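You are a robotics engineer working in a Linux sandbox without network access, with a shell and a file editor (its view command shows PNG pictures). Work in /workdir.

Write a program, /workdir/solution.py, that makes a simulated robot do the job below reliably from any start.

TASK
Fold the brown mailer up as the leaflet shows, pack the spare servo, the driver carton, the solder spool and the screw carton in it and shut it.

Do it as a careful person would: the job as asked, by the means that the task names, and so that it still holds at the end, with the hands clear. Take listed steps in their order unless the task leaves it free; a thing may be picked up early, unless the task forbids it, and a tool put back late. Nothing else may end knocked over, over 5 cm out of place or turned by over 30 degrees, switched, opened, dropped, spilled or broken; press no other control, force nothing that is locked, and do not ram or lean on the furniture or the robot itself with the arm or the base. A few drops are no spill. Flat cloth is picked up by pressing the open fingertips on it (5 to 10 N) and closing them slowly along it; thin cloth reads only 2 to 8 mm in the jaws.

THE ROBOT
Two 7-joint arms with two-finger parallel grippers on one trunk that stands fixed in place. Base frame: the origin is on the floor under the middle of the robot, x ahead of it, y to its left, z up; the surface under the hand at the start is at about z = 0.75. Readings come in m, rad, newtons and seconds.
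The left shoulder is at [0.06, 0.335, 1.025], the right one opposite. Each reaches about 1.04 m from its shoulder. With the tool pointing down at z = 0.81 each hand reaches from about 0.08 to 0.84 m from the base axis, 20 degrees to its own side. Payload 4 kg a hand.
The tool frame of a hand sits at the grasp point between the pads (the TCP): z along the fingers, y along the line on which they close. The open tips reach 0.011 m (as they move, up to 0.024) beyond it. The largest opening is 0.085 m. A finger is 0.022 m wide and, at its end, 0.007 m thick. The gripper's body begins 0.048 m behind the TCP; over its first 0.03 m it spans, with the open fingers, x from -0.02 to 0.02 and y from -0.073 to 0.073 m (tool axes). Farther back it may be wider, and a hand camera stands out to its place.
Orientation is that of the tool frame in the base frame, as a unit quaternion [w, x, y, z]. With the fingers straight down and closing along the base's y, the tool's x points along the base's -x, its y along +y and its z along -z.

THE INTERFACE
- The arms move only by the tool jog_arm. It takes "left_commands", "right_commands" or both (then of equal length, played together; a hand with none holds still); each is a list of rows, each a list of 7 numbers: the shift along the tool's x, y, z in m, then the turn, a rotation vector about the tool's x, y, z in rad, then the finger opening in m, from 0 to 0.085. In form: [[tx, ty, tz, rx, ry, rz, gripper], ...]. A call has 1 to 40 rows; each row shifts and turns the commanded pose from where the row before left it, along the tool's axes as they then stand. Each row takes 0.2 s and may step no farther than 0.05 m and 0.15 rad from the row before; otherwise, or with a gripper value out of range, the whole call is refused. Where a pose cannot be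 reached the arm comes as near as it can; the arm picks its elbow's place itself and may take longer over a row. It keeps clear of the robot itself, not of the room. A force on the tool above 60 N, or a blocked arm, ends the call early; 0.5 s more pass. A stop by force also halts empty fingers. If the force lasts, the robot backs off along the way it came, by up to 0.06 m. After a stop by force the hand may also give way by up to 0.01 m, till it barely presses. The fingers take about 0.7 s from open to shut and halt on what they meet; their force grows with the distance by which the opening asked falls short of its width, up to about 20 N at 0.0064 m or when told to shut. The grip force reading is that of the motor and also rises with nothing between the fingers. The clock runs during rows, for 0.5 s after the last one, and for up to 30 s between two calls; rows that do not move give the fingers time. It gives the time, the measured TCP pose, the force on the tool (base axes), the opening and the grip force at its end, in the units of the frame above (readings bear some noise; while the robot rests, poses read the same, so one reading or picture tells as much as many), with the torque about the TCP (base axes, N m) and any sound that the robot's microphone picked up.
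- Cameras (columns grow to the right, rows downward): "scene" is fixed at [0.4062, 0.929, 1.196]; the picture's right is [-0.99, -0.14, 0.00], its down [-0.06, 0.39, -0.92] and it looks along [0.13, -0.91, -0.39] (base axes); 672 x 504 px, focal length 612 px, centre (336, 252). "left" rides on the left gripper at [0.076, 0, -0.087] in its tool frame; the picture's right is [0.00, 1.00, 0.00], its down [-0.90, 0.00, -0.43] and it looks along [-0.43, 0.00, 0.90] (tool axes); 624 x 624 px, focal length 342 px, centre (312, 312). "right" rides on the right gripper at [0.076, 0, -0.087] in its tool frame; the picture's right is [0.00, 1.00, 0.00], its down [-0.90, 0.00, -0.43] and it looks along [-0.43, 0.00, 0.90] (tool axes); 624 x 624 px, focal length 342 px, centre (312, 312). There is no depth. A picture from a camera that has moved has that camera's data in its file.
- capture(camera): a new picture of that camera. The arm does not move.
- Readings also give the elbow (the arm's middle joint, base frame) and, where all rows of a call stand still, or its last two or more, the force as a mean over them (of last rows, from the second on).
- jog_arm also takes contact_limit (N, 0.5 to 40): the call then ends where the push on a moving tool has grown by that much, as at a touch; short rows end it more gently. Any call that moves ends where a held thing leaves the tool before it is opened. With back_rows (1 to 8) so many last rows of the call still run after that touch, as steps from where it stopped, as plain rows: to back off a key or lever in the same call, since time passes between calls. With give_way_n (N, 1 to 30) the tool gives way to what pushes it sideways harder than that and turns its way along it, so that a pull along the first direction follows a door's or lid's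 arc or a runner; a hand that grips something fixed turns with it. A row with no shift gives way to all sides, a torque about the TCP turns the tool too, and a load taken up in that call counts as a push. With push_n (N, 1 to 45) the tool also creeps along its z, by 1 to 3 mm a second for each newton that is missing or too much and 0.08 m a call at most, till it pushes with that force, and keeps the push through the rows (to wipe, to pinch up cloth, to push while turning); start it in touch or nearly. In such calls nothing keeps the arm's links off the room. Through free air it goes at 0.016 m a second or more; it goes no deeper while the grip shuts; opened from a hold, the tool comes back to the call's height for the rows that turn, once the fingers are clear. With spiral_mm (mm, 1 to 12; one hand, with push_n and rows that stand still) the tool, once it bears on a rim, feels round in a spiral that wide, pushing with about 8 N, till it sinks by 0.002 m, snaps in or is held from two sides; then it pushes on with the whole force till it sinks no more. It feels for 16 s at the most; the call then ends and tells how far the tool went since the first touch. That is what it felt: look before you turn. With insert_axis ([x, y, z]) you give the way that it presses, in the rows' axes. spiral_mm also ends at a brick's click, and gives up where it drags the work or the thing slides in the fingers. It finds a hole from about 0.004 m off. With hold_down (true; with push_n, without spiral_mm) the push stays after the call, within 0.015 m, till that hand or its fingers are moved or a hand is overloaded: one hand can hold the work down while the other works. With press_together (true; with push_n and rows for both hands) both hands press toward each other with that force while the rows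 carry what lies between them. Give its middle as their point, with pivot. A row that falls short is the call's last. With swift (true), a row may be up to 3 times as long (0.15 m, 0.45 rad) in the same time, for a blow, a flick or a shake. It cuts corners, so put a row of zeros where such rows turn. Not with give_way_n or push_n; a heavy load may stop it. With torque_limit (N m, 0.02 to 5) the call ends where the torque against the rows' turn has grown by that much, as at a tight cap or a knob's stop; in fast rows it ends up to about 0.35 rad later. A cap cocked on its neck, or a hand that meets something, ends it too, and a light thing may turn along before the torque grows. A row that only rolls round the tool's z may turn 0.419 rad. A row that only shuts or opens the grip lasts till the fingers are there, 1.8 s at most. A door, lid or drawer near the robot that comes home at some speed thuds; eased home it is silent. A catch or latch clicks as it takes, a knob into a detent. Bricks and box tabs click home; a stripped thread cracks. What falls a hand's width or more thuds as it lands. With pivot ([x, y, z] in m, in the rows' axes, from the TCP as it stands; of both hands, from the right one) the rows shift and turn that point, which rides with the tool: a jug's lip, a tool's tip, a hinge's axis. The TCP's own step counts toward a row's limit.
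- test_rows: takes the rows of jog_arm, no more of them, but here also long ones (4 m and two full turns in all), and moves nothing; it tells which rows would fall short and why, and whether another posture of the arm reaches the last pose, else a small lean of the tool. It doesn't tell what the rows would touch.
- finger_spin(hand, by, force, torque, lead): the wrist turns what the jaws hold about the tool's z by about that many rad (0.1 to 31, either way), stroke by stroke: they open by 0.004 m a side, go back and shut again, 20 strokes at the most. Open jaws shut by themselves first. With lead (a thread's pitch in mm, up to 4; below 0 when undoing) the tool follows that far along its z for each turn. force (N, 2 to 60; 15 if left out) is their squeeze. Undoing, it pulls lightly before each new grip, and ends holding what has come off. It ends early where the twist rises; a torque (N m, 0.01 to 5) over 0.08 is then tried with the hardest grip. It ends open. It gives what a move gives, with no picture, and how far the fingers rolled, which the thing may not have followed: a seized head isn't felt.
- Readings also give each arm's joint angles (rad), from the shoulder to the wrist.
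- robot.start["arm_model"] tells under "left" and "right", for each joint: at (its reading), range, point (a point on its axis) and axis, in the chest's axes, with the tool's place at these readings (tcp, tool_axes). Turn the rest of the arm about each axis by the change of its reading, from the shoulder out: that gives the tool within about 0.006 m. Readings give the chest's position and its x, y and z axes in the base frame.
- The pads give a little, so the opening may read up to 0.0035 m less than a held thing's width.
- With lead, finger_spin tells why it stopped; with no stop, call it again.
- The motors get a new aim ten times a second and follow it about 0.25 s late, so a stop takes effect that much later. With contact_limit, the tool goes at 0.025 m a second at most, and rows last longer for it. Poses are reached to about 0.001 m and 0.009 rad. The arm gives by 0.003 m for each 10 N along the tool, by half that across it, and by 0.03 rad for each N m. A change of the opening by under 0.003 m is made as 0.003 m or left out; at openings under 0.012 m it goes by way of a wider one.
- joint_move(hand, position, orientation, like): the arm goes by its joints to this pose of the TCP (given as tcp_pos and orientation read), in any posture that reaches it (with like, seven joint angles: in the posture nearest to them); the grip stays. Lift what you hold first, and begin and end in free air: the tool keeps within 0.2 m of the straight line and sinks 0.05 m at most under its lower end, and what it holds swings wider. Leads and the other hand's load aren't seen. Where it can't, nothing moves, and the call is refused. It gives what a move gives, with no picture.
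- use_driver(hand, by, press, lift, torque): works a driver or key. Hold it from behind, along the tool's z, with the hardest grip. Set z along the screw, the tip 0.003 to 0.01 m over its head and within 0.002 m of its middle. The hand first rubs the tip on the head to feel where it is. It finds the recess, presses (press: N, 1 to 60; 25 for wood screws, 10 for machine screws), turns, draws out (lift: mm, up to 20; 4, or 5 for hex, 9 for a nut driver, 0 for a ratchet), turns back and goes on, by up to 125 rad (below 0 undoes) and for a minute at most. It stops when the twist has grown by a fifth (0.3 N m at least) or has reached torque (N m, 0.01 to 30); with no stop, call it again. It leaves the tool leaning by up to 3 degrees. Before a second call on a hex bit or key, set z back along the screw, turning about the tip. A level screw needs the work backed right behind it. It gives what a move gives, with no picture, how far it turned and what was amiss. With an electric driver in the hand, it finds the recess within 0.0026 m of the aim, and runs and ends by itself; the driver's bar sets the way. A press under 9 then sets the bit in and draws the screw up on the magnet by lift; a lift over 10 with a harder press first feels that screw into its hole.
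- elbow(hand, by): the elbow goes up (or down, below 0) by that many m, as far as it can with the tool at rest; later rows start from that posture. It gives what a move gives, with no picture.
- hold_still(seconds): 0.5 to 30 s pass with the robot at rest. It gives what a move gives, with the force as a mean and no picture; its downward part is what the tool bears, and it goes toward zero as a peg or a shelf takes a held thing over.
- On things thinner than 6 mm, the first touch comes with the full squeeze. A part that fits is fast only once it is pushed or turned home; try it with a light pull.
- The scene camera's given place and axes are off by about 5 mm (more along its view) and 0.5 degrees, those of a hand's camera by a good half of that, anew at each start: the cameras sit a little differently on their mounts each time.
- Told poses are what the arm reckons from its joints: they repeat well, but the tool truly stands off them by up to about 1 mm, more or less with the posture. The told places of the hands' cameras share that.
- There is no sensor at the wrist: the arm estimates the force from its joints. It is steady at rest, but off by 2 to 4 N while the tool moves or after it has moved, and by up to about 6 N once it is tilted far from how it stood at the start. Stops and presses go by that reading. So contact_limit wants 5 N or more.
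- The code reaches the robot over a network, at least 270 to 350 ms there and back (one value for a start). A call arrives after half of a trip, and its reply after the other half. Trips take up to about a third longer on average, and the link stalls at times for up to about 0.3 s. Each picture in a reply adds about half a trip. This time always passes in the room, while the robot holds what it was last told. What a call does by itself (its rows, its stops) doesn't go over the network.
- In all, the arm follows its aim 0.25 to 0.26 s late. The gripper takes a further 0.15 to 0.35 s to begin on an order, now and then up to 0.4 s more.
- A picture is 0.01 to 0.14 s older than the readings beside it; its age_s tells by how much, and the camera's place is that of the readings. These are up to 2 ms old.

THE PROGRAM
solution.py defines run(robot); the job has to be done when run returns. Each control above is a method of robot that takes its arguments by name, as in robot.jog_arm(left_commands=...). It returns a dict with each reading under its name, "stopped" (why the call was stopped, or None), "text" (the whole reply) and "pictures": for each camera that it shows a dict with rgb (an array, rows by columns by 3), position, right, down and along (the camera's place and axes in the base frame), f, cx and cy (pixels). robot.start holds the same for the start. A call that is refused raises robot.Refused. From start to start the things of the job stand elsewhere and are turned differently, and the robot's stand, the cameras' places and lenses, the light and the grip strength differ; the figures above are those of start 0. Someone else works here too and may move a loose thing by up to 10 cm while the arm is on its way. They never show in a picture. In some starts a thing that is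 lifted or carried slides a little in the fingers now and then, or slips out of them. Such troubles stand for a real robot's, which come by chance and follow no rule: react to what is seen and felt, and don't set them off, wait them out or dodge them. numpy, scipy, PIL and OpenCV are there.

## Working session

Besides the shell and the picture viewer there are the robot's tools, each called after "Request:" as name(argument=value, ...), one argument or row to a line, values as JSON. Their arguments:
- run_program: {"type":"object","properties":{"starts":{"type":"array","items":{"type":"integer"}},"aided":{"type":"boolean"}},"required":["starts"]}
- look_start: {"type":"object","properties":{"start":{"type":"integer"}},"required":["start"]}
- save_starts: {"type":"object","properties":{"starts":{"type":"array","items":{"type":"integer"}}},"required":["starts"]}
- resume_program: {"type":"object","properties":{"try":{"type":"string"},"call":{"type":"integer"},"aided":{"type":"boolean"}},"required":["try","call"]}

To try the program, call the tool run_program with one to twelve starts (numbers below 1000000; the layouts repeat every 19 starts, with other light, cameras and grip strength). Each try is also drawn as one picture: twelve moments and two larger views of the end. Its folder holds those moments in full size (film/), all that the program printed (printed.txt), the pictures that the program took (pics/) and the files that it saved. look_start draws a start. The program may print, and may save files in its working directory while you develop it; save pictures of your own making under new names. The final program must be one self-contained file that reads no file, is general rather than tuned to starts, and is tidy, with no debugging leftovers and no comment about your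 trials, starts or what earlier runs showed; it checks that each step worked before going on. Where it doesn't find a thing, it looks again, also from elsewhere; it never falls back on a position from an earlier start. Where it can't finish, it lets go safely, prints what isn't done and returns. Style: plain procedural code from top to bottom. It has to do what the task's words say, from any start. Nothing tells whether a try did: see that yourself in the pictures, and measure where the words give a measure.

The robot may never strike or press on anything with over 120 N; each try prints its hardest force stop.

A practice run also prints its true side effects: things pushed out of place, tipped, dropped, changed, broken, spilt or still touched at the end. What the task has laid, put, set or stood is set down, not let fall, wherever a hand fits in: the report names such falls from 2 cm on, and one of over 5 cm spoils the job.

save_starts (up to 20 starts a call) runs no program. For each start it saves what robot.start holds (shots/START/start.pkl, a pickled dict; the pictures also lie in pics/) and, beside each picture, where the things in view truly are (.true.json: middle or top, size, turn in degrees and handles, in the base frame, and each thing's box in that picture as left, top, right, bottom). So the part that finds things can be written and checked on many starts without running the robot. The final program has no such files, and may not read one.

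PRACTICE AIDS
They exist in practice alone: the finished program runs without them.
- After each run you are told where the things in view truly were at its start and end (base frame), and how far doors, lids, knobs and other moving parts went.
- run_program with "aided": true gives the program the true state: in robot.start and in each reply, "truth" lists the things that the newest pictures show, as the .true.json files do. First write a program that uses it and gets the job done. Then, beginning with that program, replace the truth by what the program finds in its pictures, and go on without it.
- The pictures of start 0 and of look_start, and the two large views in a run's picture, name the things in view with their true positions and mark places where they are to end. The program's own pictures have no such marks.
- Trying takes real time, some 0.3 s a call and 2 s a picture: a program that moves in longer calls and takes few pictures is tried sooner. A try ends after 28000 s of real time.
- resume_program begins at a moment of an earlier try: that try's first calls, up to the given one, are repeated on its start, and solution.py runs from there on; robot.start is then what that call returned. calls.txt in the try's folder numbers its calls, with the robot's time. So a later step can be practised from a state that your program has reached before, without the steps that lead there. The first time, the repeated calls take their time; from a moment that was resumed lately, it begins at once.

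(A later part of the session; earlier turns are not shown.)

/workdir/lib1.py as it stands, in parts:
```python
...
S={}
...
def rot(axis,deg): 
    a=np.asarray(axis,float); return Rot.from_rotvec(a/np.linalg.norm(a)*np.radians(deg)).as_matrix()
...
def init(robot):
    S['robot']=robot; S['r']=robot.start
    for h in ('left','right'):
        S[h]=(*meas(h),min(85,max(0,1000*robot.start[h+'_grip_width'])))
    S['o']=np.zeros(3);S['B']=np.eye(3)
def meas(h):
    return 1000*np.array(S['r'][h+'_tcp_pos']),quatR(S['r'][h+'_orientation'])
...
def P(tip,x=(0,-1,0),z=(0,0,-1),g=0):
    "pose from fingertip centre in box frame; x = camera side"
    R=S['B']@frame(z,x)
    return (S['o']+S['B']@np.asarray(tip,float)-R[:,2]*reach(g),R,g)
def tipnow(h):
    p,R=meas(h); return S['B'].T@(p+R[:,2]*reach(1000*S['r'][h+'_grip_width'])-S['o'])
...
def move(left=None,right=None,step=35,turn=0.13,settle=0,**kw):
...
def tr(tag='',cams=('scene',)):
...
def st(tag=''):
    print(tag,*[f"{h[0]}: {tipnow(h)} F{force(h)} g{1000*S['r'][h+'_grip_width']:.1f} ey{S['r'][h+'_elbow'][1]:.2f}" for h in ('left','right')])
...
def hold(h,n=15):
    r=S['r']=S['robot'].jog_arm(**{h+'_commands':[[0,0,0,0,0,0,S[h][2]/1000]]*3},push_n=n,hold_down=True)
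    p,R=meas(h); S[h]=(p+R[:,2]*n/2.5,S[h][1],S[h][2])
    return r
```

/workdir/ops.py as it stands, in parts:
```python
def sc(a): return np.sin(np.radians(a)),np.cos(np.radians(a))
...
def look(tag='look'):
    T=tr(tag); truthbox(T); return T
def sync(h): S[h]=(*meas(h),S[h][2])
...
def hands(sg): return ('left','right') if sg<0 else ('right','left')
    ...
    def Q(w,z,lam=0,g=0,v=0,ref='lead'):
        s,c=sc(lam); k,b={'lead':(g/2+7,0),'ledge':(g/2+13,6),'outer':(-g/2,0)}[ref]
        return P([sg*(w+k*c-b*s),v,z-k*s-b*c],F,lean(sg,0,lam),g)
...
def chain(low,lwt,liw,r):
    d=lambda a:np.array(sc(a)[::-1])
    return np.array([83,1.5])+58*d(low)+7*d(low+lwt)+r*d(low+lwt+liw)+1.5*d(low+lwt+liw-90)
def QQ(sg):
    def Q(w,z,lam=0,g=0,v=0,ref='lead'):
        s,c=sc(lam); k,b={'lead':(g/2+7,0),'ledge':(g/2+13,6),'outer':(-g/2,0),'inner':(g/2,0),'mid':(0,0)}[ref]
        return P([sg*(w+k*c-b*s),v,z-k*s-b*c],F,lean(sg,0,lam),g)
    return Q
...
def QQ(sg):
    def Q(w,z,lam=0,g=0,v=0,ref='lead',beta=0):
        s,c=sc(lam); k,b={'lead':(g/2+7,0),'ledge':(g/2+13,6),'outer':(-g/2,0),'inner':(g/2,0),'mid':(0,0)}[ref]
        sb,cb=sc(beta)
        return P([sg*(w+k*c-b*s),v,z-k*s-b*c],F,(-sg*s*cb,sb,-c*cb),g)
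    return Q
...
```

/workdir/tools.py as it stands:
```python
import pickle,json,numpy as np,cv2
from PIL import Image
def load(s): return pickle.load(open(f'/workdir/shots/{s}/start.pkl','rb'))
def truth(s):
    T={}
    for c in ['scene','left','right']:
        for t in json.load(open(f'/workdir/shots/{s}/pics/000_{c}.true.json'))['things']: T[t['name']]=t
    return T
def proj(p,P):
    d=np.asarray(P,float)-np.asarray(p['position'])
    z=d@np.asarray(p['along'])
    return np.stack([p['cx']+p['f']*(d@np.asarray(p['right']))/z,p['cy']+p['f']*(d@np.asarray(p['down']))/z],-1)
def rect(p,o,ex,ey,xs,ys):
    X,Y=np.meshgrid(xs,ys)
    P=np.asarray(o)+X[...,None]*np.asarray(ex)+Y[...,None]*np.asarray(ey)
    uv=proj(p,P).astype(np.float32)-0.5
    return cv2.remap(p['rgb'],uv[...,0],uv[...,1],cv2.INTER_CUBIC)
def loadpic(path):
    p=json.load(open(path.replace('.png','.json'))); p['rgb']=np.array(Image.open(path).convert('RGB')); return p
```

```bash
cd /workdir
cat >> ops.py <<'E'
def s_lift(sg,V=-28):
    h,o=hands(sg); look(); Q=QQ(sg)
    edge=206
    move(**{h:[Q(edge+12,90,v=V),Q(edge+12,10,v=V)]})
    move(**{h:[Q(edge+12,-1,v=V),Q(edge+12,-1,v=V),Q(edge-5,-1,v=V)]},step=5,settle=1); st('push')
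    got=tipnow(h)[0]*sg-7; print('  edge',got-edge); d=got-edge
    def E(a,b,c,push):
        p=chain(a,b,c,58); u=(p-[83,1.5]); u/=np.linalg.norm(u); p=p-u*push
        return Q(p[0]+d,p[1]-1,v=V)
    move(**{h:[E(0,0,0,5),E(3,3,3,5),E(6,6,6,4)]},step=5); st(); tr('6')
    move(**{h:[E(10,10,10,3.5)]},step=5); st(); tr('10')
    move(**{h:[E(12,16,13,3)]},step=5); st(); tr('16')
    move(**{h:[E(12,30,12,3)]},step=5); st(); tr('30')
    move(**{h:[E(12,45,12,3)]},step=5); st(); tr('45')
    move(**{h:[Q(215,60,v=V),Q(215,22,40,v=-8,ref='ledge')]},step=15); look('rest')
def s_roll(sg):
    h,o=hands(sg); Q=QQ(sg)
    C=lambda p,g=0,R=92:Q(83+R*sc(p)[1],1.5+R*sc(p)[0],40,g,-8,'ledge')
    move(**{h:[Q(185,22,40,v=-8,ref='ledge'),C(20),C(30),C(40),C(50),C(60),C(70),C(80,15),C(90,36),C(100,36),C(110,36)]},step=10); st(); tr('up')
    O=lambda w,z,lam,g,v,b:Q(w,z,lam,g,v,'outer',b)
    move(**{h:[O(85,48,38,36,-4,3)]},step=5); st(); tr('38deg')
    move(**{h:[O(85,40,20,36,8,10)]},step=5); st(); tr('20deg')
    move(**{h:[O(85,25,0,32,20,15)]},step=5); st(); tr('0deg')
    move(**{h:[O(85,18,0,18,20,15)]},step=5,settle=3); st(); tr('18')
    move(**{h:[O(85,18,0,12,20,15)]},step=5,settle=3); st(); tr('12')
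    move(**{h:[O(79.5,18,0,0,20,15)]},step=5,settle=4); st(); tr('shut')
    move(**{h:[O(88,18,0,20,20,15)]},step=5,settle=4); st(); tr('open')
E
cat > e.py <<'E'
def run(robot):
    init(robot); sg=-1; look()
    s_lift(sg); s_roll(sg)
E
cat lib1.py ops.py e.py > solution.py
```

```text
(no output)
```

Request:
resume_program(
  try="028_start16",
  call=91,
  aided=true,
)

```text
start 16: the program ran to its end; ended at 240 s after 32 calls; force stops 0; side effects: spares box front is still touched; picture: runs/031_start16/film.png
truly, at the start (base frame, m): brown mailer middle [0.416, 0.099, 0.751], turned -96.0 degrees; spare servo middle [0.446, -0.197, 0.766], turned -89.0 degrees; brown mailer inside top [0.42, 0.099, 0.753], turned -96.0 degrees; driver carton middle [0.447, -0.281, 0.764], turned -89.0 degrees; solder spool middle [0.356, -0.198, 0.765], turned -89.0 degrees; screw carton middle [0.357, -0.282, 0.764], turned -89.0 degrees; brown mailer back wall middle [0.499, 0.091, 0.751], turned to -0.0 degrees (shut 90.0, open 0.0); picking board middle [0.401, -0.24, 0.753], turned -89.0 degrees; brown mailer left outer wall middle [0.427, 0.211, 0.751], turned to -0.0 degrees (shut 90.0, open 0.0); brown mailer left back ear middle [0.508, 0.194, 0.751], turned to 0.0 degrees (shut 90.0, open 0.0); brown mailer front wall middle [0.334, 0.108, 0.751], turned to 0.0 degrees (shut 90.0, open 0.0); brown mailer right back ear middle [0.487, -0.012, 0.751], turned to 0.0 degrees (shut 90.0, open 0.0); brown mailer right outer wall middle [0.405, -0.013, 0.751], turned to -0.0 degrees (shut 90.0, open 0.0); brown mailer left wall top middle [0.431, 0.243, 0.751], turned to 0.0 degrees (shut 90.0, open 0.0); brown mailer lid middle [0.58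, 0.083, 0.751], turned to -0.0 degrees (shut 90.0, open 0.0); brown mailer left front ear middle [0.345, 0.21, 0.751], turned to -0.0 degrees (shut 90.0, open 0.0)
truly, at the end (base frame, m): brown mailer middle [0.349, 0.194, 0.752], turned -88.0 degrees; brown mailer inside top [0.353, 0.194, 0.753], turned -88.0 degrees; brown mailer left back ear middle [0.377, 0.277, 0.779], turned to 84.1 degrees (shut 90.0, open 0.0); brown mailer front wall middle [0.295, 0.192, 0.78], turned to 89.5 degrees (shut 90.0, open 0.0); brown mailer left front ear middle [0.316, 0.273, 0.779], turned to 88.1 degrees (shut 90.0, open 0.0); brown mailer left outer wall middle [0.345, 0.306, 0.752], turned to 0.2 degrees (shut 90.0, open 0.0); brown mailer left wall top middle [0.344, 0.338, 0.752], turned to 8.9 degrees (shut 90.0, open 0.0); brown mailer left lid wing middle [0.399, 0.289, 0.863], turned to 1.0 degrees (shut 90.0, open 0.0); brown mailer back wall middle [0.403, 0.196, 0.781], turned to 90.1 degrees (shut 90.0, open 0.0); brown mailer left inner wall middle [0.343, 0.365, 0.769], turned to 25.3 degrees (shut 90.0, open 0.0); brown mailer right outer wall middle [0.354, 0.081, 0.752], turned to 0.2 degrees (shut 90.0, open 0.0); brown mailer lid middle [0.403, 0.196, 0.862], turned to 0.5 degrees (shut 90.0, open 0.0); brown mailer right wall top middle [0.355, 0.049, 0.752], turned to -0.6 degrees (shut 90.0, open 0.0); brown mailer right back ear middle [0.417, 0.095, 0.779], turned to -24.1 degrees (shut 90.0, open 0.0); brown mailer right inner wall middle [0.356, 0.017, 0.752], turned to 0.6 degrees (shut 90.0, open 0.0); brown mailer tuck flap middle [0.4, 0.196, 0.94], turned to 3.5 degrees (shut 90.0, open 0.0)
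truly, parts that move: brown mailer back wall turns from 90 (shut) to 0 (open) degrees: -0 at the start, -0 to 92.6 on the way, 90.1 at the end; brown mailer left outer wall turns from 90 (shut) to 0 (open) degrees: -0 at the start, -0 to 8.6 on the way, 0.2 at the end; brown mailer left back ear turns from 90 (shut) to 0 (open) degrees: 0 at the start, 0 to 145.8 on the way, 84.1 at the end; brown mailer front wall turns from 90 (shut) to 0 (open) degrees: 0 at the start, 0 to 89.8 on the way, 89.5 at the end; brown mailer right back ear turns from 90 (shut) to 0 (open) degrees: 0 at the start, -24.2 to 0 on the way, -24.1 at the end; brown mailer right outer wall turns from 90 (shut) to 0 (open) degrees: -0 at the start, -0 to 0.2 on the way, 0.2 at the end; brown mailer left wall top turns from 90 (shut) to 0 (open) degrees: 0 at the start, -0.3 to 19 on the way, 8.9 at the end; brown mailer lid turns from 90 (shut) to 0 (open) degrees: -0 at the start, -0 to 0.5 on the way, 0.5 at the end
y0.47 r: [ 20.4 -54.6  10.1] F[ 7.5 -1.3 23.3] g3.3 ey-0.16
16 box [0. 0. 2.] yaw -87.0 tilt 0 BW=92 FW=89 LBE=84 LFE=88 LIW=15 LLW=1 LOW=8 LWT=19 LID=0 RBE=-24 RWT=-1
 l: [-184.7  -28.    61. ] F[-0.6 -2.  -0.7] g0.0 ey0.46 r: [ 20.4 -54.6  10.2] F[ 7.3 -1.2 22.9] g3.3 ey-0.16
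30 box [0. 0. 2.] yaw -87.0 tilt 0 BW=92 FW=89 LBE=84 LFE=88 LIW=-2 LLW=1 LWT=8 LID=0 RBE=-24 RIW=1 RWT=-1
 l: [-170.1  -28.3   69.4] F[-0.  -0.1 -0.3] g0.0 ey0.46 r: [ 20.3 -54.5  10.2] F[ 8.1 -1.6 23.6] g3.3 ey-0.16
45 box [0. 0. 2.] yaw -88.0 tilt 0 BW=92 FW=89 LBE=84 LFE=88 LIW=-2 LLW=1 LWT=8 LID=0 RBE=-24 RIW=1 RWT=-1
rest box [0. 0. 2.] yaw -88.0 tilt 0 BW=92 FW=89 LBE=84 LFE=88 LIW=-2 LWT=8 LID=0 RBE=-24 RWT=-1
 l: [-71.1  -8.   62.8] F[ 1.7 -1.8 -1. ] g36.0 ey0.72 r: [ 23.8 -53.8   9.4] F[10.8 -3.1 22.6] g2.7 ey-0.16
up box [ 3.  -0.1  2. ] yaw -88.0 tilt 0 BW=90 FW=90 LBE=84 LFE=88 LIW=25 LLW=1 LWT=9 LID=0 RBE=-24 RIW=1 RWT=-1
 l: [-71.   -3.4  57.6] F[ 2.3 -1.7 -1.8] g36.0 ey0.71 r: [ 23.7 -53.8   9.4] F[10.5 -3.  22.7] g2.7 ey-0.16
38deg box [ 3.  -0.1  2. ] yaw -88.0 tilt 0 BW=90 FW=90 LBE=84 LFE=88 LIW=25 LLW=1 LWT=9 LID=0 RBE=-24 RIW=1 RWT=-1
 l: [-68.7   8.   45.4] F[ 0.8 -1.5 -1.4] g36.0 ey0.57 r: [ 23.5 -53.8   9.4] F[10.3 -3.  22.4] g2.7 ey-0.16
20deg box [ 3.  -0.1  2. ] yaw -88.0 tilt 0 BW=90 FW=90 LBE=84 LFE=88 LIW=25 LLW=1 LWT=9 LID=0 RBE=-24 RWT=-1 TF=4
 l: [-68.8  20.1  23.9] F[-1.1 -1.  -0.2] g32.7 ey0.43 r: [ 23.  -53.9   9.4] F[10.  -3.  21.3] g2.7 ey-0.16
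0deg box [ 3.  -0.1  2. ] yaw -88.0 tilt 0 BW=90 FW=90 LBE=84 LFE=88 LIW=25 LLW=1 LWT=9 LID=0 RBE=-24 RIW=1 RWT=-1 TF=4
 l: [-76.4  20.4  17.2] F[-1.  -1.   0.2] g18.0 ey0.43 r: [ 22.8 -53.8   9.3] F[ 9.7 -2.8 21.2] g2.7 ey-0.16
18 box [ 3.  -0.1  2. ] yaw -88.0 tilt 0 BW=90 FW=90 LBE=84 LFE=88 LIW=25 LLW=1 LWT=9 LID=0 RBE=-24 RIW=1 RWT=-1 TF=4
 l: [-79.5  19.9  17.1] F[-0.5  0.4 -0.6] g12.0 ey0.44 r: [ 22.6 -53.7   9.3] F[ 9.9 -3.5 22.1] g2.7 ey-0.16
12 box [ 2.  -0.1  2. ] yaw -88.0 tilt 0 BW=90 FW=90 LBE=84 LFE=88 LIW=25 LLW=1 LWT=9 LID=0 RBE=-24 RIW=1 RWT=-1 TF=4
 l: [-79.5  20.   16.8] F[1.9 0.5 0.5] g2.7 ey0.44 r: [ 21.1 -53.6   9.2] F[ 8.6 -1.3 24.3] g2.7 ey-0.16
shut box [ 1. -0.  2.] yaw -88.0 tilt 0 BW=90 FW=90 LBE=90 LFE=88 LIW=25 LLW=1 LWT=9 LID=0 RBE=-24 RIW=1 RWT=-1 TF=4
 l: [-78.6  20.4  17. ] F[-1.1 -0.6 -0.1] g20.1 ey0.44 r: [ 20.8 -53.6   9.2] F[ 8.1 -1.2 24.3] g2.7 ey-0.16
open box [0. 0. 2.] yaw -88.0 tilt 0 BW=90 FW=90 LBE=84 LFE=88 LIW=25 LLW=1 LWT=9 LID=0 RBE=-24 RIW=1 RWT=-1 TF=4
```

```bash
cd /workdir; cat >> tools.py <<'E'
E
cat > pr.sh <<'E'
#!/bin/bash
# compact print of a run
f=$(ls -d runs/$1_* | head -1)
sed 's/ tilt 0//; s/RBE=-24//; s/RFE=-5//; s/RWT=-1//; s/RIW=1 //; s/LLW=1 //; s/LID=0 //' $f/printed.txt
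E
chmod +x pr.sh; ./pr.sh 031 | head -14; sed -n 92,106p runs/031_start16/calls.txt
```

```text
look box [349. 194. 752.] yaw -87.0 BW=92 FW=90 LBE=84 LFE=88  
look box [0. 0. 2.] yaw -87.0 BW=92 FW=90 LBE=84 LFE=88  
push l: [-212.6  -28.3   -0. ] F[-10.5   0.3   5. ] g0.0 ey0.47 r: [ 20.4 -54.6  10.3] F[ 8.1 -1.3 22.9] g3.3 ey-0.16
  edge -0.39715533468168474
 l: [-208.2  -28.1   23.4] F[-4.5 -0.1  1.1] g0.0 ey0.48 r: [ 20.5 -54.5  10.2] F[ 8.3 -1.4 23.1] g3.3 ey-0.16
6 box [0. 0. 2.] yaw -87.0 BW=92 FW=89 LBE=84 LFE=88 LIW=10 LOW=1 LWT=10  
 l: [-202.7  -28.4   39.5] F[-3.8  1.   0.5] g0.0 ey0.47 r: [ 20.4 -54.6  10.2] F[ 7.9 -1.5 23.3] g3.3 ey-0.16
10 box [0. 0. 2.] yaw -87.0 BW=92 FW=90 LBE=84 LFE=88 LIW=13 LOW=5 LWT=14  
 l: [-195.7  -28.1   51.6] F[-4.2  0.   0.9] g0.0 ey0.47 r: [ 20.4 -54.6  10.1] F[ 7.5 -1.3 23.3] g3.3 ey-0.16
16 box [0. 0. 2.] yaw -87.0 BW=92 FW=89 LBE=84 LFE=88 LIW=15 LOW=8 LWT=19  
 l: [-184.7  -28.    61. ] F[-0.6 -2.  -0.7] g0.0 ey0.46 r: [ 20.4 -54.6  10.2] F[ 7.3 -1.2 22.9] g3.3 ey-0.16
30 box [0. 0. 2.] yaw -87.0 BW=92 FW=89 LBE=84 LFE=88 LIW=-2 LWT=8  
 l: [-170.1  -28.3   69.4] F[-0.  -0.1 -0.3] g0.0 ey0.46 r: [ 20.3 -54.5  10.2] F[ 8.1 -1.6 23.6] g3.3 ey-0.16
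45 box [0. 0. 2.] yaw -88.0 BW=92 FW=89 LBE=84 LFE=88 LIW=-2 LWT=8  
92 198.1 s capture
93 198.6 s capture
94 200.8 s jog_arm
95 203.4 s jog_arm
96 205.7 s jog_arm
97 206.0 s capture
98 207.8 s jog_arm
99 208.2 s capture
100 209.8 s jog_arm
101 210.2 s capture
102 211.8 s jog_arm
103 212.1 s capture
104 213.9 s jog_arm
105 214.2 s capture
106 217.2 s jog_arm
```

```bash
cd /workdir; cat >> ops.py <<'E'
def s_lift(sg,V=-28):
    h,o=hands(sg); look(); Q=QQ(sg)
    edge=206
    move(**{h:[Q(edge+12,90,v=V),Q(edge+12,10,v=V)]})
    move(**{h:[Q(edge+12,-1,v=V),Q(edge+12,-1,v=V),Q(edge-5,-1,v=V)]},step=5,settle=1); st('push')
    got=tipnow(h)[0]*sg-7; print('  edge',got-edge); d=got-edge
    def E(a,b,c,push):
        p=chain(a,b,c,58); u=(p-[110,1.5]); u/=np.linalg.norm(u); p=p-u*push
        return Q(p[0]+d,p[1]-1,v=V)
    move(**{h:[E(0,0,0,5),E(0,5,5,5),E(1,10,10,4.5),E(4,14,13,4)]},step=5); st(); tr('14')
    move(**{h:[E(3,22,14,4),E(1,32,13,4)]},step=5); st(); tr('32')
    move(**{h:[E(0,45,12,4),E(0,58,12,4)]},step=5); st(); tr('58')
    move(**{h:[Q(215,60,v=V),Q(215,22,40,v=-8,ref='ledge')]},step=15); look('rest')
E
cat lib1.py ops.py e.py > solution.py
```

```text
(no output)
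```

Request:
resume_program(
  try="028_start16",
  call=91,
  aided=true,
)

```text
start 16: the program ran to its end; ended at 237 s after 28 calls; force stops 0; side effects: spares box front is still touched; spares box left inner is still touched; picture: runs/032_start16/film.png
truly, at the start (base frame, m): brown mailer middle [0.416, 0.099, 0.751], turned -96.0 degrees; spare servo middle [0.446, -0.197, 0.766], turned -89.0 degrees; brown mailer inside top [0.42, 0.099, 0.753], turned -96.0 degrees; driver carton middle [0.447, -0.281, 0.764], turned -89.0 degrees; solder spool middle [0.356, -0.198, 0.765], turned -89.0 degrees; screw carton middle [0.357, -0.282, 0.764], turned -89.0 degrees; brown mailer back wall middle [0.499, 0.091, 0.751], turned to -0.0 degrees (shut 90.0, open 0.0); picking board middle [0.401, -0.24, 0.753], turned -89.0 degrees; brown mailer left outer wall middle [0.427, 0.211, 0.751], turned to -0.0 degrees (shut 90.0, open 0.0); brown mailer left back ear middle [0.508, 0.194, 0.751], turned to 0.0 degrees (shut 90.0, open 0.0); brown mailer front wall middle [0.334, 0.108, 0.751], turned to 0.0 degrees (shut 90.0, open 0.0); brown mailer right back ear middle [0.487, -0.012, 0.751], turned to 0.0 degrees (shut 90.0, open 0.0); brown mailer right outer wall middle [0.405, -0.013, 0.751], turned to -0.0 degrees (shut 90.0, open 0.0); brown mailer left wall top middle [0.431, 0.243, 0.751], turned to 0.0 degrees (shut 90.0, open 0.0); brown mailer lid middle [0.58, 0.083, 0.751], turned to -0.0 degrees (shut 90.0, open 0.0); brown mailer left front ear middle [0.345, 0.21, 0.751], turned to -0.0 degrees (shut 90.0, open 0.0)
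truly, at the end (base frame, m): brown mailer middle [0.349, 0.195, 0.752], turned -88.0 degrees; brown mailer inside top [0.353, 0.195, 0.753], turned -88.0 degrees; brown mailer left inner wall middle [0.346, 0.268, 0.786], turned to 120.4 degrees (shut 90.0, open 0.0); brown mailer left outer wall middle [0.346, 0.278, 0.781], turned to 90.0 degrees (shut 90.0, open 0.0); brown mailer left back ear middle [0.377, 0.276, 0.78], turned to 89.5 degrees (shut 90.0, open 0.0); brown mailer left wall top middle [0.346, 0.276, 0.812], turned to 48.1 degrees (shut 90.0, open 0.0); brown mailer front wall middle [0.295, 0.193, 0.78], turned to 89.4 degrees (shut 90.0, open 0.0); brown mailer left front ear middle [0.315, 0.274, 0.779], turned to 89.5 degrees (shut 90.0, open 0.0); brown mailer left lid wing middle [0.401, 0.29, 0.863], turned to 1.0 degrees (shut 90.0, open 0.0); brown mailer back wall middle [0.404, 0.197, 0.781], turned to 88.7 degrees (shut 90.0, open 0.0); brown mailer right outer wall middle [0.353, 0.083, 0.752], turned to 0.2 degrees (shut 90.0, open 0.0); brown mailer lid middle [0.405, 0.197, 0.862], turned to 0.5 degrees (shut 90.0, open 0.0); brown mailer right back ear middle [0.417, 0.096, 0.779], turned to -24.1 degrees (shut 90.0, open 0.0); brown mailer tuck flap middle [0.404, 0.197, 0.94], turned to 3.5 degrees (shut 90.0, open 0.0); picking board middle [0.401, -0.24, 0.753], turned -89.0 degrees
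truly, parts that move: brown mailer back wall turns from 90 (shut) to 0 (open) degrees: -0 at the start, -0 to 92 on the way, 88.7 at the end; brown mailer left outer wall turns from 90 (shut) to 0 (open) degrees: -0 at the start, -0.1 to 90.5 on the way, 90 at the end; brown mailer left back ear turns from 90 (shut) to 0 (open) degrees: 0 at the start, 0 to 90.2 on the way, 89.5 at the end; brown mailer front wall turns from 90 (shut) to 0 (open) degrees: 0 at the start, 0 to 89.5 on the way, 89.4 at the end; brown mailer right back ear turns from 90 (shut) to 0 (open) degrees: 0 at the start, -24.2 to 0 on the way, -24.1 at the end; brown mailer right outer wall turns from 90 (shut) to 0 (open) degrees: -0 at the start, -0 to 0.2 on the way, 0.2 at the end; brown mailer left wall top turns from 90 (shut) to 0 (open) degrees: 0 at the start, -0.3 to 57.8 on the way, 48.1 at the end; brown mailer lid turns from 90 (shut) to 0 (open) degrees: -0 at the start, -0 to 0.5 on the way, 0.5 at the end
2207645120752
 l: [-203.   -28.2   33.6] F[-5.3 -0.7  0.6] g0.0 ey0.48 r: [ 20.4 -54.6  10.2] F[ 9.  -1.5 23.4] g3.3 ey-0.16
14 box [0. 0. 2.] yaw -87.0 tilt 0 BW=92 FW=89 LBE=84 LFE=88 LIW=16 LLW=1 LOW=0 LWT=16 LID=0 RBE=-24
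 l: [-194.1  -28.2   45. ] F[-5.6 -0.3  2.7] g0.0 ey0.47 r: [ 20.4 -54.6  10.1] F[ 8.5 -1.4 23. ] g3.3 ey-0.16
32 box [0. 0. 2.] yaw -87.0 tilt 0 BW=92 FW=89 LBE=84 LFE=88 LIW=25 LLW=1 LWT=21 LID=0 RBE=-24
 l: [-171.5  -28.4   58.5] F[-4.9 -1.8  5.6] g0.0 ey0.46 r: [ 20.4 -54.6  10.1] F[ 8.7 -1.5 22.6] g3.3 ey-0.16
58 box [0. 0. 2.] yaw -87.0 tilt 0 BW=92 FW=89 LBE=84 LFE=88 LIW=55 LLW=1 LWT=18 LID=0 RBE=-24 RIW=1
rest box [0. 0. 2.] yaw -88.0 tilt 0 BW=92 FW=89 LBE=84 LFE=88 LIW=25 LWT=6 LID=0 RBE=-24 RWT=-1
 l: [-71.9  -7.9  63.6] F[-2.2 -1.1  0.3] g36.0 ey0.72 r: [ 20.9 -54.   10.1] F[ 8.7 -1.5 23.4] g3.3 ey-0.16
up box [0. 0. 2.] yaw -88.0 tilt 0 BW=89 FW=89 LBE=90 LFE=90 LIW=49 LLW=1 LOW=90 LWT=20 LID=0 RBE=-24
 l: [-70.3  -4.5  59. ] F[ 1.9 -3.7  2.3] g36.3 ey0.71 r: [ 20.8 -54.   10.1] F[ 8.6 -1.3 23.1] g3.3 ey-0.16
38deg box [0. 0. 1.] yaw -88.0 tilt 0 BW=88 FW=89 LBE=90 LFE=90 LIW=58 LLW=1 LOW=90 LWT=23 LID=0 RBE=-24
 l: [-68.    7.6  45.5] F[-0.7 -1.5 -0.4] g36.3 ey0.56 r: [ 20.8 -54.1   9.9] F[ 8.  -1.2 22.7] g3.3 ey-0.16
20deg box [0. 0. 1.] yaw -88.0 tilt 0 BW=88 FW=89 LBE=90 LFE=90 LIW=96 LLW=1 LOW=90 LWT=22 LID=0 RBE=-24 TF=4
 l: [-69.8  19.9  25. ] F[-1.8 -3.1  1.6] g31.5 ey0.43 r: [ 20.6 -54.    9.8] F[ 8.7 -1.4 22.9] g2.7 ey-0.16
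0deg box [0. 0. 1.] yaw -88.0 tilt 0 BW=88 FW=89 LBE=90 LFE=90 LIW=129 LLW=1 LOW=90 LWT=20 LID=0 RBE=-24 RIW=1 RWT=-1 TF=4
 l: [-75.   20.5  18.1] F[ 0.9 -0.9  2.9] g20.7 ey0.43 r: [ 20.4 -54.    9.8] F[ 8.6 -1.1 23. ] g2.7 ey-0.16
18 box [0. 0. 1.] yaw -88.0 tilt 0 BW=88 FW=89 LBE=90 LFE=90 LIW=131 LLW=1 LOW=90 LWT=33 LID=0 RBE=-24 RIW=1 TF=4
 l: [-78.1  20.3  17. ] F[3.4 0.4 0. ] g15.3 ey0.44 r: [ 20.1 -54.1   9.7] F[ 7.6 -1.6 23. ] g2.7 ey-0.16
12 box [-1.  0.  2.] yaw -88.0 tilt 0 BW=88 FW=89 LBE=90 LFE=90 LIW=127 LLW=1 LOW=90 LWT=45 LID=0 RBE=-24 TF=4
 l: [-81.2  20.2  16.6] F[-1.8  0.3  0. ] g9.3 ey0.43 r: [ 19.9 -54.    9.7] F[ 7.5 -1.5 23.2] g2.7 ey-0.16
shut box [-1.  0.  2.] yaw -88.0 tilt 0 BW=89 FW=90 LBE=90 LFE=90 LIW=122 LLW=1 LOW=90 LWT=58 LID=0 RBE=-24 TF=4
 l: [-78.5  19.8  17.1] F[ 0.8  0.8 -1.5] g20.4 ey0.44 r: [ 19.8 -54.    9.7] F[ 8.3 -2.  24.8] g2.7 ey-0.16
open box [-1.  0.  2.] yaw -88.0 tilt 0 BW=89 FW=89 LBE=90 LFE=90 LIW=120 LLW=1 LOW=90 LWT=48 LID=0 RBE=-24 TF=4
```

```bash
cd /workdir; cat >> ops.py <<'E'
def QQ(sg):
    def Q(w,z,lam=0,g=0,v=0,ref='lead',beta=0):
        s,c=sc(lam); k,b={'lead':(g/2+7,0),'edge':(g/2+7,2.5),'ledge':(g/2+13,6),'outer':(-g/2,0),'inner':(g/2,0),'mid':(0,0)}[ref]
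        sb,cb=sc(beta)
        return P([sg*(w+k*c-b*s),v,z-k*s-b*c],F,(-sg*s*cb,sb,-c*cb),g)
    return Q
def s_lift(sg,V=-8):
    h,o=hands(sg); look(); Q=QQ(sg)
    edge=206
    move(**{h:[Q(edge+12,90,v=V),Q(edge+12,10,v=V)]})
    move(**{h:[Q(edge+12,-1,v=V),Q(edge+12,-1,v=V),Q(edge-5,-1,v=V)]},step=5,settle=1); st('push')
    got=tipnow(h)[0]*sg-7; print('  edge',got-edge); d=got-edge
    def E(a,b,c,push,lam):
        p=chain(a,b,c,58); u=(p-[83,1.5]); u/=np.linalg.norm(u); p=p-u*push
        return Q(p[0]+d,p[1]+1.5,lam,0,V,'edge')
    move(**{h:[E(0,0,0,5,0),E(1,6,6,5,3),E(4,11,11,4,14)]},step=5,turn=0.06); st(); tr('11')
    move(**{h:[E(11,15,13,4,27)]},step=5,turn=0.06); st(); tr('15')
    move(**{h:[E(22,19,13,5,36)]},step=5,turn=0.06); st(); tr('19')
    C=lambda p,R:Q(83+R*sc(p)[1],1.5+R*sc(p)[0],40,0,V,'ledge')
    move(**{h:[C(45,112),C(52,102),C(60,95)]},step=7); st(); tr('60')
def s_roll(sg):
    h,o=hands(sg); Q=QQ(sg)
    C=lambda p,g=0,R=92:Q(83+R*sc(p)[1],1.5+R*sc(p)[0],40,g,-8,'ledge')
    move(**{h:[C(70),C(80,15),C(90,36),C(100,36),C(110,36)]},step=10); st(); tr('up')
    O=lambda w,z,lam,g,v,b:Q(w,z,lam,g,v,'outer',b)
    move(**{h:[O(85,48,38,36,-4,3)]},step=5); st(); tr('38deg')
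    move(**{h:[O(85,40,20,36,8,10)]},step=5); st(); tr('20deg')
    move(**{h:[O(85,25,0,32,20,15)]},step=5); st(); tr('0deg')
    move(**{h:[O(85,18,0,18,20,15)]},step=5,settle=3); st(); tr('18')
    move(**{h:[O(85,18,0,12,20,15)]},step=5,settle=3); st(); tr('12')
    move(**{h:[O(79.5,18,0,0,20,15)]},step=5,settle=4); st(); tr('shut')
    move(**{h:[O(88,18,0,20,20,15)]},step=5,settle=4); st(); tr('open')
E
cat lib1.py ops.py e.py > solution.py
```

```text
(no output)
```

Request:
resume_program(
  try="028_start16",
  call=91,
  aided=true,
)

```text
start 16: the program ran to its end; ended at 233 s after 28 calls; force stops 0; side effects: spares box front is still touched; picture: runs/033_start16/film.png
truly, at the start (base frame, m): brown mailer middle [0.416, 0.099, 0.751], turned -96.0 degrees; spare servo middle [0.446, -0.197, 0.766], turned -89.0 degrees; brown mailer inside top [0.42, 0.099, 0.753], turned -96.0 degrees; driver carton middle [0.447, -0.281, 0.764], turned -89.0 degrees; solder spool middle [0.356, -0.198, 0.765], turned -89.0 degrees; screw carton middle [0.357, -0.282, 0.764], turned -89.0 degrees; brown mailer back wall middle [0.499, 0.091, 0.751], turned to -0.0 degrees (shut 90.0, open 0.0); picking board middle [0.401, -0.24, 0.753], turned -89.0 degrees; brown mailer left outer wall middle [0.427, 0.211, 0.751], turned to -0.0 degrees (shut 90.0, open 0.0); brown mailer left back ear middle [0.508, 0.194, 0.751], turned to 0.0 degrees (shut 90.0, open 0.0); brown mailer front wall middle [0.334, 0.108, 0.751], turned to 0.0 degrees (shut 90.0, open 0.0); brown mailer right back ear middle [0.487, -0.012, 0.751], turned to 0.0 degrees (shut 90.0, open 0.0); brown mailer right outer wall middle [0.405, -0.013, 0.751],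 turned to -0.0 degrees (shut 90.0, open 0.0); brown mailer left wall top middle [0.431, 0.243, 0.751], turned to 0.0 degrees (shut 90.0, open 0.0); brown mailer lid middle [0.58, 0.083, 0.751], turned to -0.0 degrees (shut 90.0, open 0.0); brown mailer left front ear middle [0.345, 0.21, 0.751], turned to -0.0 degrees (shut 90.0, open 0.0)
truly, at the end (base frame, m): brown mailer middle [0.349, 0.195, 0.752], turned -88.0 degrees; brown mailer inside top [0.353, 0.195, 0.753], turned -88.0 degrees; brown mailer left back ear middle [0.377, 0.279, 0.78], turned to 84.1 degrees (shut 90.0, open 0.0); brown mailer front wall middle [0.294, 0.193, 0.78], turned to 89.5 degrees (shut 90.0, open 0.0); brown mailer left front ear middle [0.315, 0.274, 0.779], turned to 88.1 degrees (shut 90.0, open 0.0); brown mailer left outer wall middle [0.344, 0.307, 0.752], turned to 0.4 degrees (shut 90.0, open 0.0); brown mailer left wall top middle [0.343, 0.34, 0.752], turned to 4.6 degrees (shut 90.0, open 0.0); brown mailer left lid wing middle [0.402, 0.29, 0.863], turned to 1.0 degrees (shut 90.0, open 0.0); brown mailer back wall middle [0.404, 0.197, 0.781], turned to 88.0 degrees (shut 90.0, open 0.0); brown mailer right outer wall middle [0.353, 0.083, 0.752], turned to 0.2 degrees (shut 90.0, open 0.0); brown mailer left inner wall middle [0.342, 0.371, 0.754], turned to -1.5 degrees (shut 90.0, open 0.0); brown mailer lid middle [0.406, 0.197, 0.862], turned to 0.5 degrees (shut 90.0, open 0.0); brown mailer right back ear middle [0.417, 0.096, 0.779], turned to -24.1 degrees (shut 90.0, open 0.0); brown mailer right inner wall middle [0.356, 0.019, 0.752], turned to 0.6 degrees (shut 90.0, open 0.0); brown mailer tuck flap middle [0.406, 0.197, 0.94], turned to 3.5 degrees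 (shut 90.0, open 0.0); picking board middle [0.401, -0.24, 0.753], turned -89.0 degrees
truly, parts that move: brown mailer back wall turns from 90 (shut) to 0 (open) degrees: -0 at the start, -0 to 92 on the way, 88 at the end; brown mailer left outer wall turns from 90 (shut) to 0 (open) degrees: -0 at the start, -0 to 10 on the way, 0.4 at the end; brown mailer left back ear turns from 90 (shut) to 0 (open) degrees: 0 at the start, 0 to 90.9 on the way, 84.1 at the end; brown mailer front wall turns from 90 (shut) to 0 (open) degrees: 0 at the start, 0 to 89.9 on the way, 89.5 at the end; brown mailer right back ear turns from 90 (shut) to 0 (open) degrees: 0 at the start, -24.2 to 0 on the way, -24.1 at the end; brown mailer right outer wall turns from 90 (shut) to 0 (open) degrees: -0 at the start, -0 to 0.2 on the way, 0.2 at the end; brown mailer left wall top turns from 90 (shut) to 0 (open) degrees: 0 at the start, -0.3 to 14.1 on the way, 4.6 at the end; brown mailer lid turns from 90 (shut) to 0 (open) degrees: -0 at the start, -0 to 0.5 on the way, 0.5 at the end
3 ey-0.16
11 box [-0.1 -1.   2. ] yaw -87.0 tilt 1 BW=92 FW=90 LBE=84 LFE=88 LIW=7 LLW=1 LOW=7 LWT=7 LID=0 RBE=-24
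 l: [-195.3   -7.1   44.9] F[-3.8  0.5 -1.4] g0.0 ey0.67 r: [ 20.4 -54.7  10.2] F[ 8.6 -2.  23. ] g3.3 ey-0.16
15 box [-0.1 -1.   2. ] yaw -87.0 tilt 0 BW=91 FW=90 LBE=84 LFE=88 LIW=13 LLW=1 LOW=10 LWT=14 LID=0 RBE=-24
 l: [-177.6   -7.8   65.2] F[ 1.9 -2.2 -2.2] g0.0 ey0.72 r: [ 20.2 -54.6  10.3] F[ 8.4 -1.8 22.7] g3.3 ey-0.16
19 box [-0.1 -1.   2. ] yaw -87.0 tilt 0 BW=91 FW=90 LBE=84 LFE=88 LIW=-2 LLW=1 LWT=5 LID=0 RBE=-24 RIW=1
 l: [-136.9   -8.1   69.7] F[ 1.7 -1.4 -2.6] g0.0 ey0.73 r: [ 20.  -54.6  10.3] F[ 8.3 -1.8 22.9] g3.3 ey-0.16
60 box [-0.1 -1.   2. ] yaw -87.0 tilt 0 BW=91 FW=90 LBE=84 LFE=88 LIW=-2 LLW=1 LWT=5 LID=0 RBE=-24
 l: [-71.9  -8.2  62.3] F[ 1.2 -1.7 -1.3] g36.0 ey0.71 r: [ 19.8 -54.6  10.2] F[ 8.9 -1.7 22.3] g3.3 ey-0.16
up box [0. 0. 2.] yaw -87.0 tilt 0 BW=91 FW=90 LBE=84 LFE=88 LIW=-2 LLW=1 LWT=5 LID=0 RBE=-24
 l: [-71.4  -4.4  57.9] F[ 1.5 -0.3 -1.2] g36.0 ey0.71 r: [ 19.7 -54.6  10.2] F[ 8.3 -1.5 21.6] g3.3 ey-0.16
38deg box [0. 0. 2.] yaw -87.0 tilt 0 BW=91 FW=90 LBE=84 LFE=88 LIW=-2 LLW=1 LWT=5 LID=0 RBE=-24 RIW=1
 l: [-67.8   8.1  45.3] F[-0.  -0.6 -1. ] g36.0 ey0.53 r: [ 19.8 -54.6  10. ] F[ 7.5 -1.5 22. ] g3.3 ey-0.16
20deg box [-1.   0.1  2. ] yaw -87.0 tilt 0 BW=89 FW=89 LBE=86 LFE=88 LIW=-2 LLW=1 LWT=5 LID=0 RBE=-24 TF=4
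 l: [-69.3  20.3  24.4] F[-0.3 -0.7 -0.9] g32.7 ey0.40 r: [ 19.6 -54.6   9.9] F[ 9.6 -2.1 25.1] g3.3 ey-0.16
0deg box [-1.   0.1  2. ] yaw -88.0 tilt 0 BW=88 FW=89 LBE=86 LFE=88 LIW=-2 LLW=1 LWT=5 LID=0 RBE=-24 RIW=1 RWT=-1 TF=4
 l: [-76.   20.   17.2] F[-0.7 -1.3 -0.7] g18.0 ey0.40 r: [ 19.4 -54.6   9.8] F[ 7.5 -2.  22.7] g3.3 ey-0.16
18 box [-1.   0.1  2. ] yaw -88.0 tilt 0 BW=88 FW=89 LBE=87 LFE=88 LIW=-2 LLW=1 LWT=5 LID=0 RBE=-24 RIW=1 TF=4
 l: [-79.5  20.4  17. ] F[ 0.3 -0.9 -0.5] g12.0 ey0.41 r: [ 19.3 -54.6   9.8] F[ 7.7 -2.  22.8] g3.3 ey-0.16
12 box [-1.   0.1  2. ] yaw -88.0 tilt 0 BW=88 FW=89 LBE=86 LFE=88 LIW=-2 LLW=1 LWT=5 LID=0 RBE=-24 RIW=1 TF=4
 l: [-80.3  20.5  16.7] F[-1.   1.3 -0.5] g3.3 ey0.42 r: [ 19.  -54.5   9.8] F[ 8.4 -2.4 24.7] g3.3 ey-0.16
shut box [-1.   0.1  2. ] yaw -88.0 tilt 0 BW=88 FW=90 LBE=91 LFE=88 LIW=-2 LLW=1 LWT=5 LID=0 RBE=-24 TF=4
 l: [-78.4  20.2  17.2] F[-0.5 -0.1 -0.2] g20.1 ey0.42 r: [ 18.9 -54.5   9.8] F[ 8.1 -2.3 24.5] g2.7 ey-0.16
open box [-1.   0.1  2. ] yaw -88.0 tilt 0 BW=88 FW=90 LBE=84 LFE=88 LIW=-2 LLW=1 LWT=5 LID=0 RBE=-24 RIW=1 TF=4
```

```bash
cd /workdir; ./pr.sh 033 | head -8; grep -h -B1 "  edge" runs/*/printed.txt | cut -c1-60
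```

```text
look box [349. 194. 752.] yaw -87.0 BW=92 FW=90 LBE=84 LFE=88  
look box [0. 0. 2.] yaw -87.0 BW=92 FW=90 LBE=84 LFE=88  
push l: [-212.8   -8.3   -0. ] F[-9.7 -0.9  5.6] g0.0 ey0.48 r: [ 20.4 -54.6  10.2] F[ 8.8 -1.7 23.2] g3.3 ey-0.16
  edge -0.18805570785409031
 l: [-204.7   -7.    27.7] F[-3.7  1.6 -0.4] g0.0 ey0.59 r: [ 20.4 -54.7  10.2] F[ 8.7 -2.2 22.9] g3.3 ey-0.16
11 box [-0.1 -1.   2. ] yaw -87.0 tilt 1 BW=92 FW=90 LBE=84 LFE=88 LIW=7 LOW=7 LWT=7 
 l: [-195.3   -7.1   44.9] F[-3.8  0.5 -1.4] g0.0 ey0.67 r: [ 20.4 -54.7  10.2] F[ 8.6 -2.  23. ] g3.3 ey-0.16
15 box [-0.1 -1.   2. ] yaw -87.0 BW=91 FW=90 LBE=84 LFE=88 LIW=13 LOW=10 LWT=14 
push l: [ 0.5 20.4  8. ] F[-1.   5.3 35.7] g85.5 ey0.20 r: [
  edge -0.2112392315427627
--
push l: [ 14.9 280.5   1.4] F[ 2.9 13.7  0.6] g0.0 ey0.30 r:
  edge -2.474457014668701
--
push l: [ 0.1 20.5  8. ] F[-0.3  6.7 37.9] g85.5 ey0.23 r: [
  edge -0.05173704371887311
--
push l: [ -0.2 282.1   0.6] F[ 2.2 15.4  0.9] g0.0 ey0.35 r:
  edge -0.8761130485956983
--
push l: [ 0.2 20.7  7.9] F[ 0.4  6.7 37.5] g85.5 ey0.23 r: [
  edge 0.04963805735276594
--
push l: [  0.1 281.6   0.5] F[ 1.2 15.  -0.4] g0.0 ey0.35 r:
  edge -1.4321694947013839
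--
push l: [-213.1  -28.3   -0. ] F[-6.3 -0.8  3.3] g0.0 ey0.50
  edge -2.8569837467011894
--
push l: [-213.   -28.1   -0. ] F[-7.3 -0.1  2.4] g0.0 ey0.50
  edge -2.961642438088859
--
push l: [-212.8  -29.6    0.4] F[-8.8 -1.2  2.4] g0.0 ey0.50
  edge -3.205065055355419
--
push l: [-213.1  -27.3   -0. ] F[-10.8  -0.1   2.6] g0.0 ey0
  edge -2.8797259067502807
--
push l: [-212.6  -28.3   -0. ] F[-9.7  0.9  1.5] g0.0 ey0.48
  edge -3.436026209039568
--
push l: [-212.6  -28.3   -0. ] F[-10.5   0.3   5. ] g0.0 ey0
  edge -0.39715533468168474
--
push l: [-212.6  -28.2   -0. ] F[-10.5   1.1   4.8] g0.0 ey0
  edge -0.3982207645120752
--
push l: [-212.8   -8.3   -0. ] F[-9.7 -0.9  5.6] g0.0 ey0.48
  edge -0.18805570785409031
```

```bash
cd /workdir; ls runs/033_start16/pics | head -12; python3 -c "
from PIL import Image
import glob
f=sorted(glob.glob('runs/033_start16/pics/*.png'))[2:5]
im=Image.new('RGB',(1500,500))
for i,p in enumerate(f): im.paste(Image.open(p).crop((250,254,500,504)).resize((500,500),Image.LANCZOS),(500*i,0))
im.save('v/a.png')"
```

```text
120_scene.json
120_scene.png
121_scene.json
121_scene.png
122_scene.json
122_scene.png
126_scene.json
126_scene.png
128_scene.json
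128_scene.png
130_scene.json
130_scene.png
```

View /workdir/v/a.png

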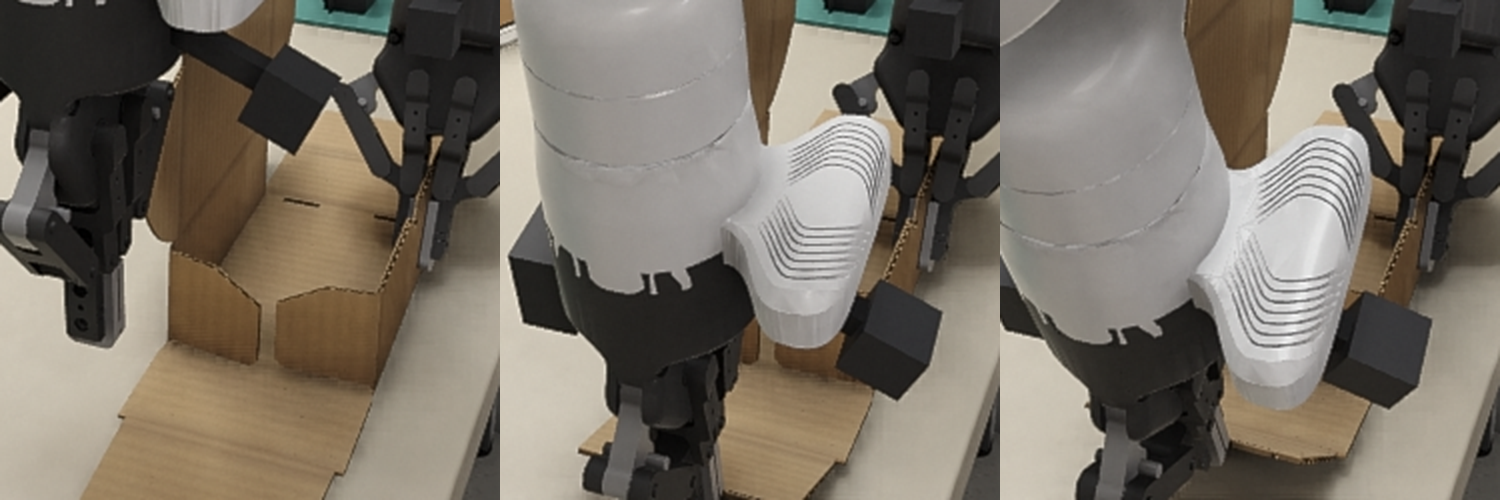

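```bash
cd /workdir; cat >> ops.py <<'E'
def turned(pose,about,axis,deg):
    c=S['o']+S['B']@np.asarray(about,float); R=rot(S['B']@np.asarray(axis,float),deg)
    return (c+R@(pose[0]-c),R@pose[1],pose[2])
def s_lift(sg,V=-8):
    h,o=hands(sg); look(); Q=QQ(sg)
    p,R=meas(o); base=(p,R,0); S[o]=(p+R[:,2]*13,R,0)
    move(**{o:(p-R[:,2]*4,R,0)},step=6,settle=1); st('unloaded'); sync(o); tr()
    W=[turned(base,[-sg*83,0,0],[0,-sg,0],a) for a in (2,4,6)]
    move(**{o:W,h:[Q(230,90,20,v=V),Q(230,50,40,v=V,ref='ledge'),Q(215,22,40,v=V,ref='ledge')]},step=20); st('rolled'); tr()
    move(**{h:[Q(185,22,40,v=V,ref='ledge')]},step=15)
    move(**{o:W[::-1]+[base]}); hold(o,20); st('down'); look()
def s_roll(sg):
    h,o=hands(sg); Q=QQ(sg)
    C=lambda p,g=0,R=92:Q(83+R*sc(p)[1],1.5+R*sc(p)[0],40,g,-8,'ledge')
    move(**{h:[C(20),C(30),C(40),C(50)]},step=10); st(); tr('50')
    move(**{h:[C(60),C(70),C(80,15),C(90,36),C(100,36),C(110,36)]},step=10); st(); tr('up')
    O=lambda w,z,lam,g,v,b:Q(w,z,lam,g,v,'outer',b)
    move(**{h:[O(85,48,38,36,-4,3)]},step=5); st(); tr('38deg')
    move(**{h:[O(85,40,20,36,8,10)]},step=5); st(); tr('20deg')
    move(**{h:[O(85,25,0,32,20,15)]},step=5); st(); tr('0deg')
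    move(**{h:[O(85,18,0,18,20,15)]},step=5,settle=3); st(); tr('18')
    move(**{h:[O(85,18,0,12,20,15)]},step=5,settle=3); st(); tr('12')
    move(**{h:[O(79.5,18,0,0,20,15)]},step=5,settle=4); st(); tr('shut')
    move(**{h:[O(88,18,0,20,20,15)]},step=5,settle=4); st(); tr('open')
E
cat lib1.py ops.py e.py > solution.py
```

```text
(no output)
```

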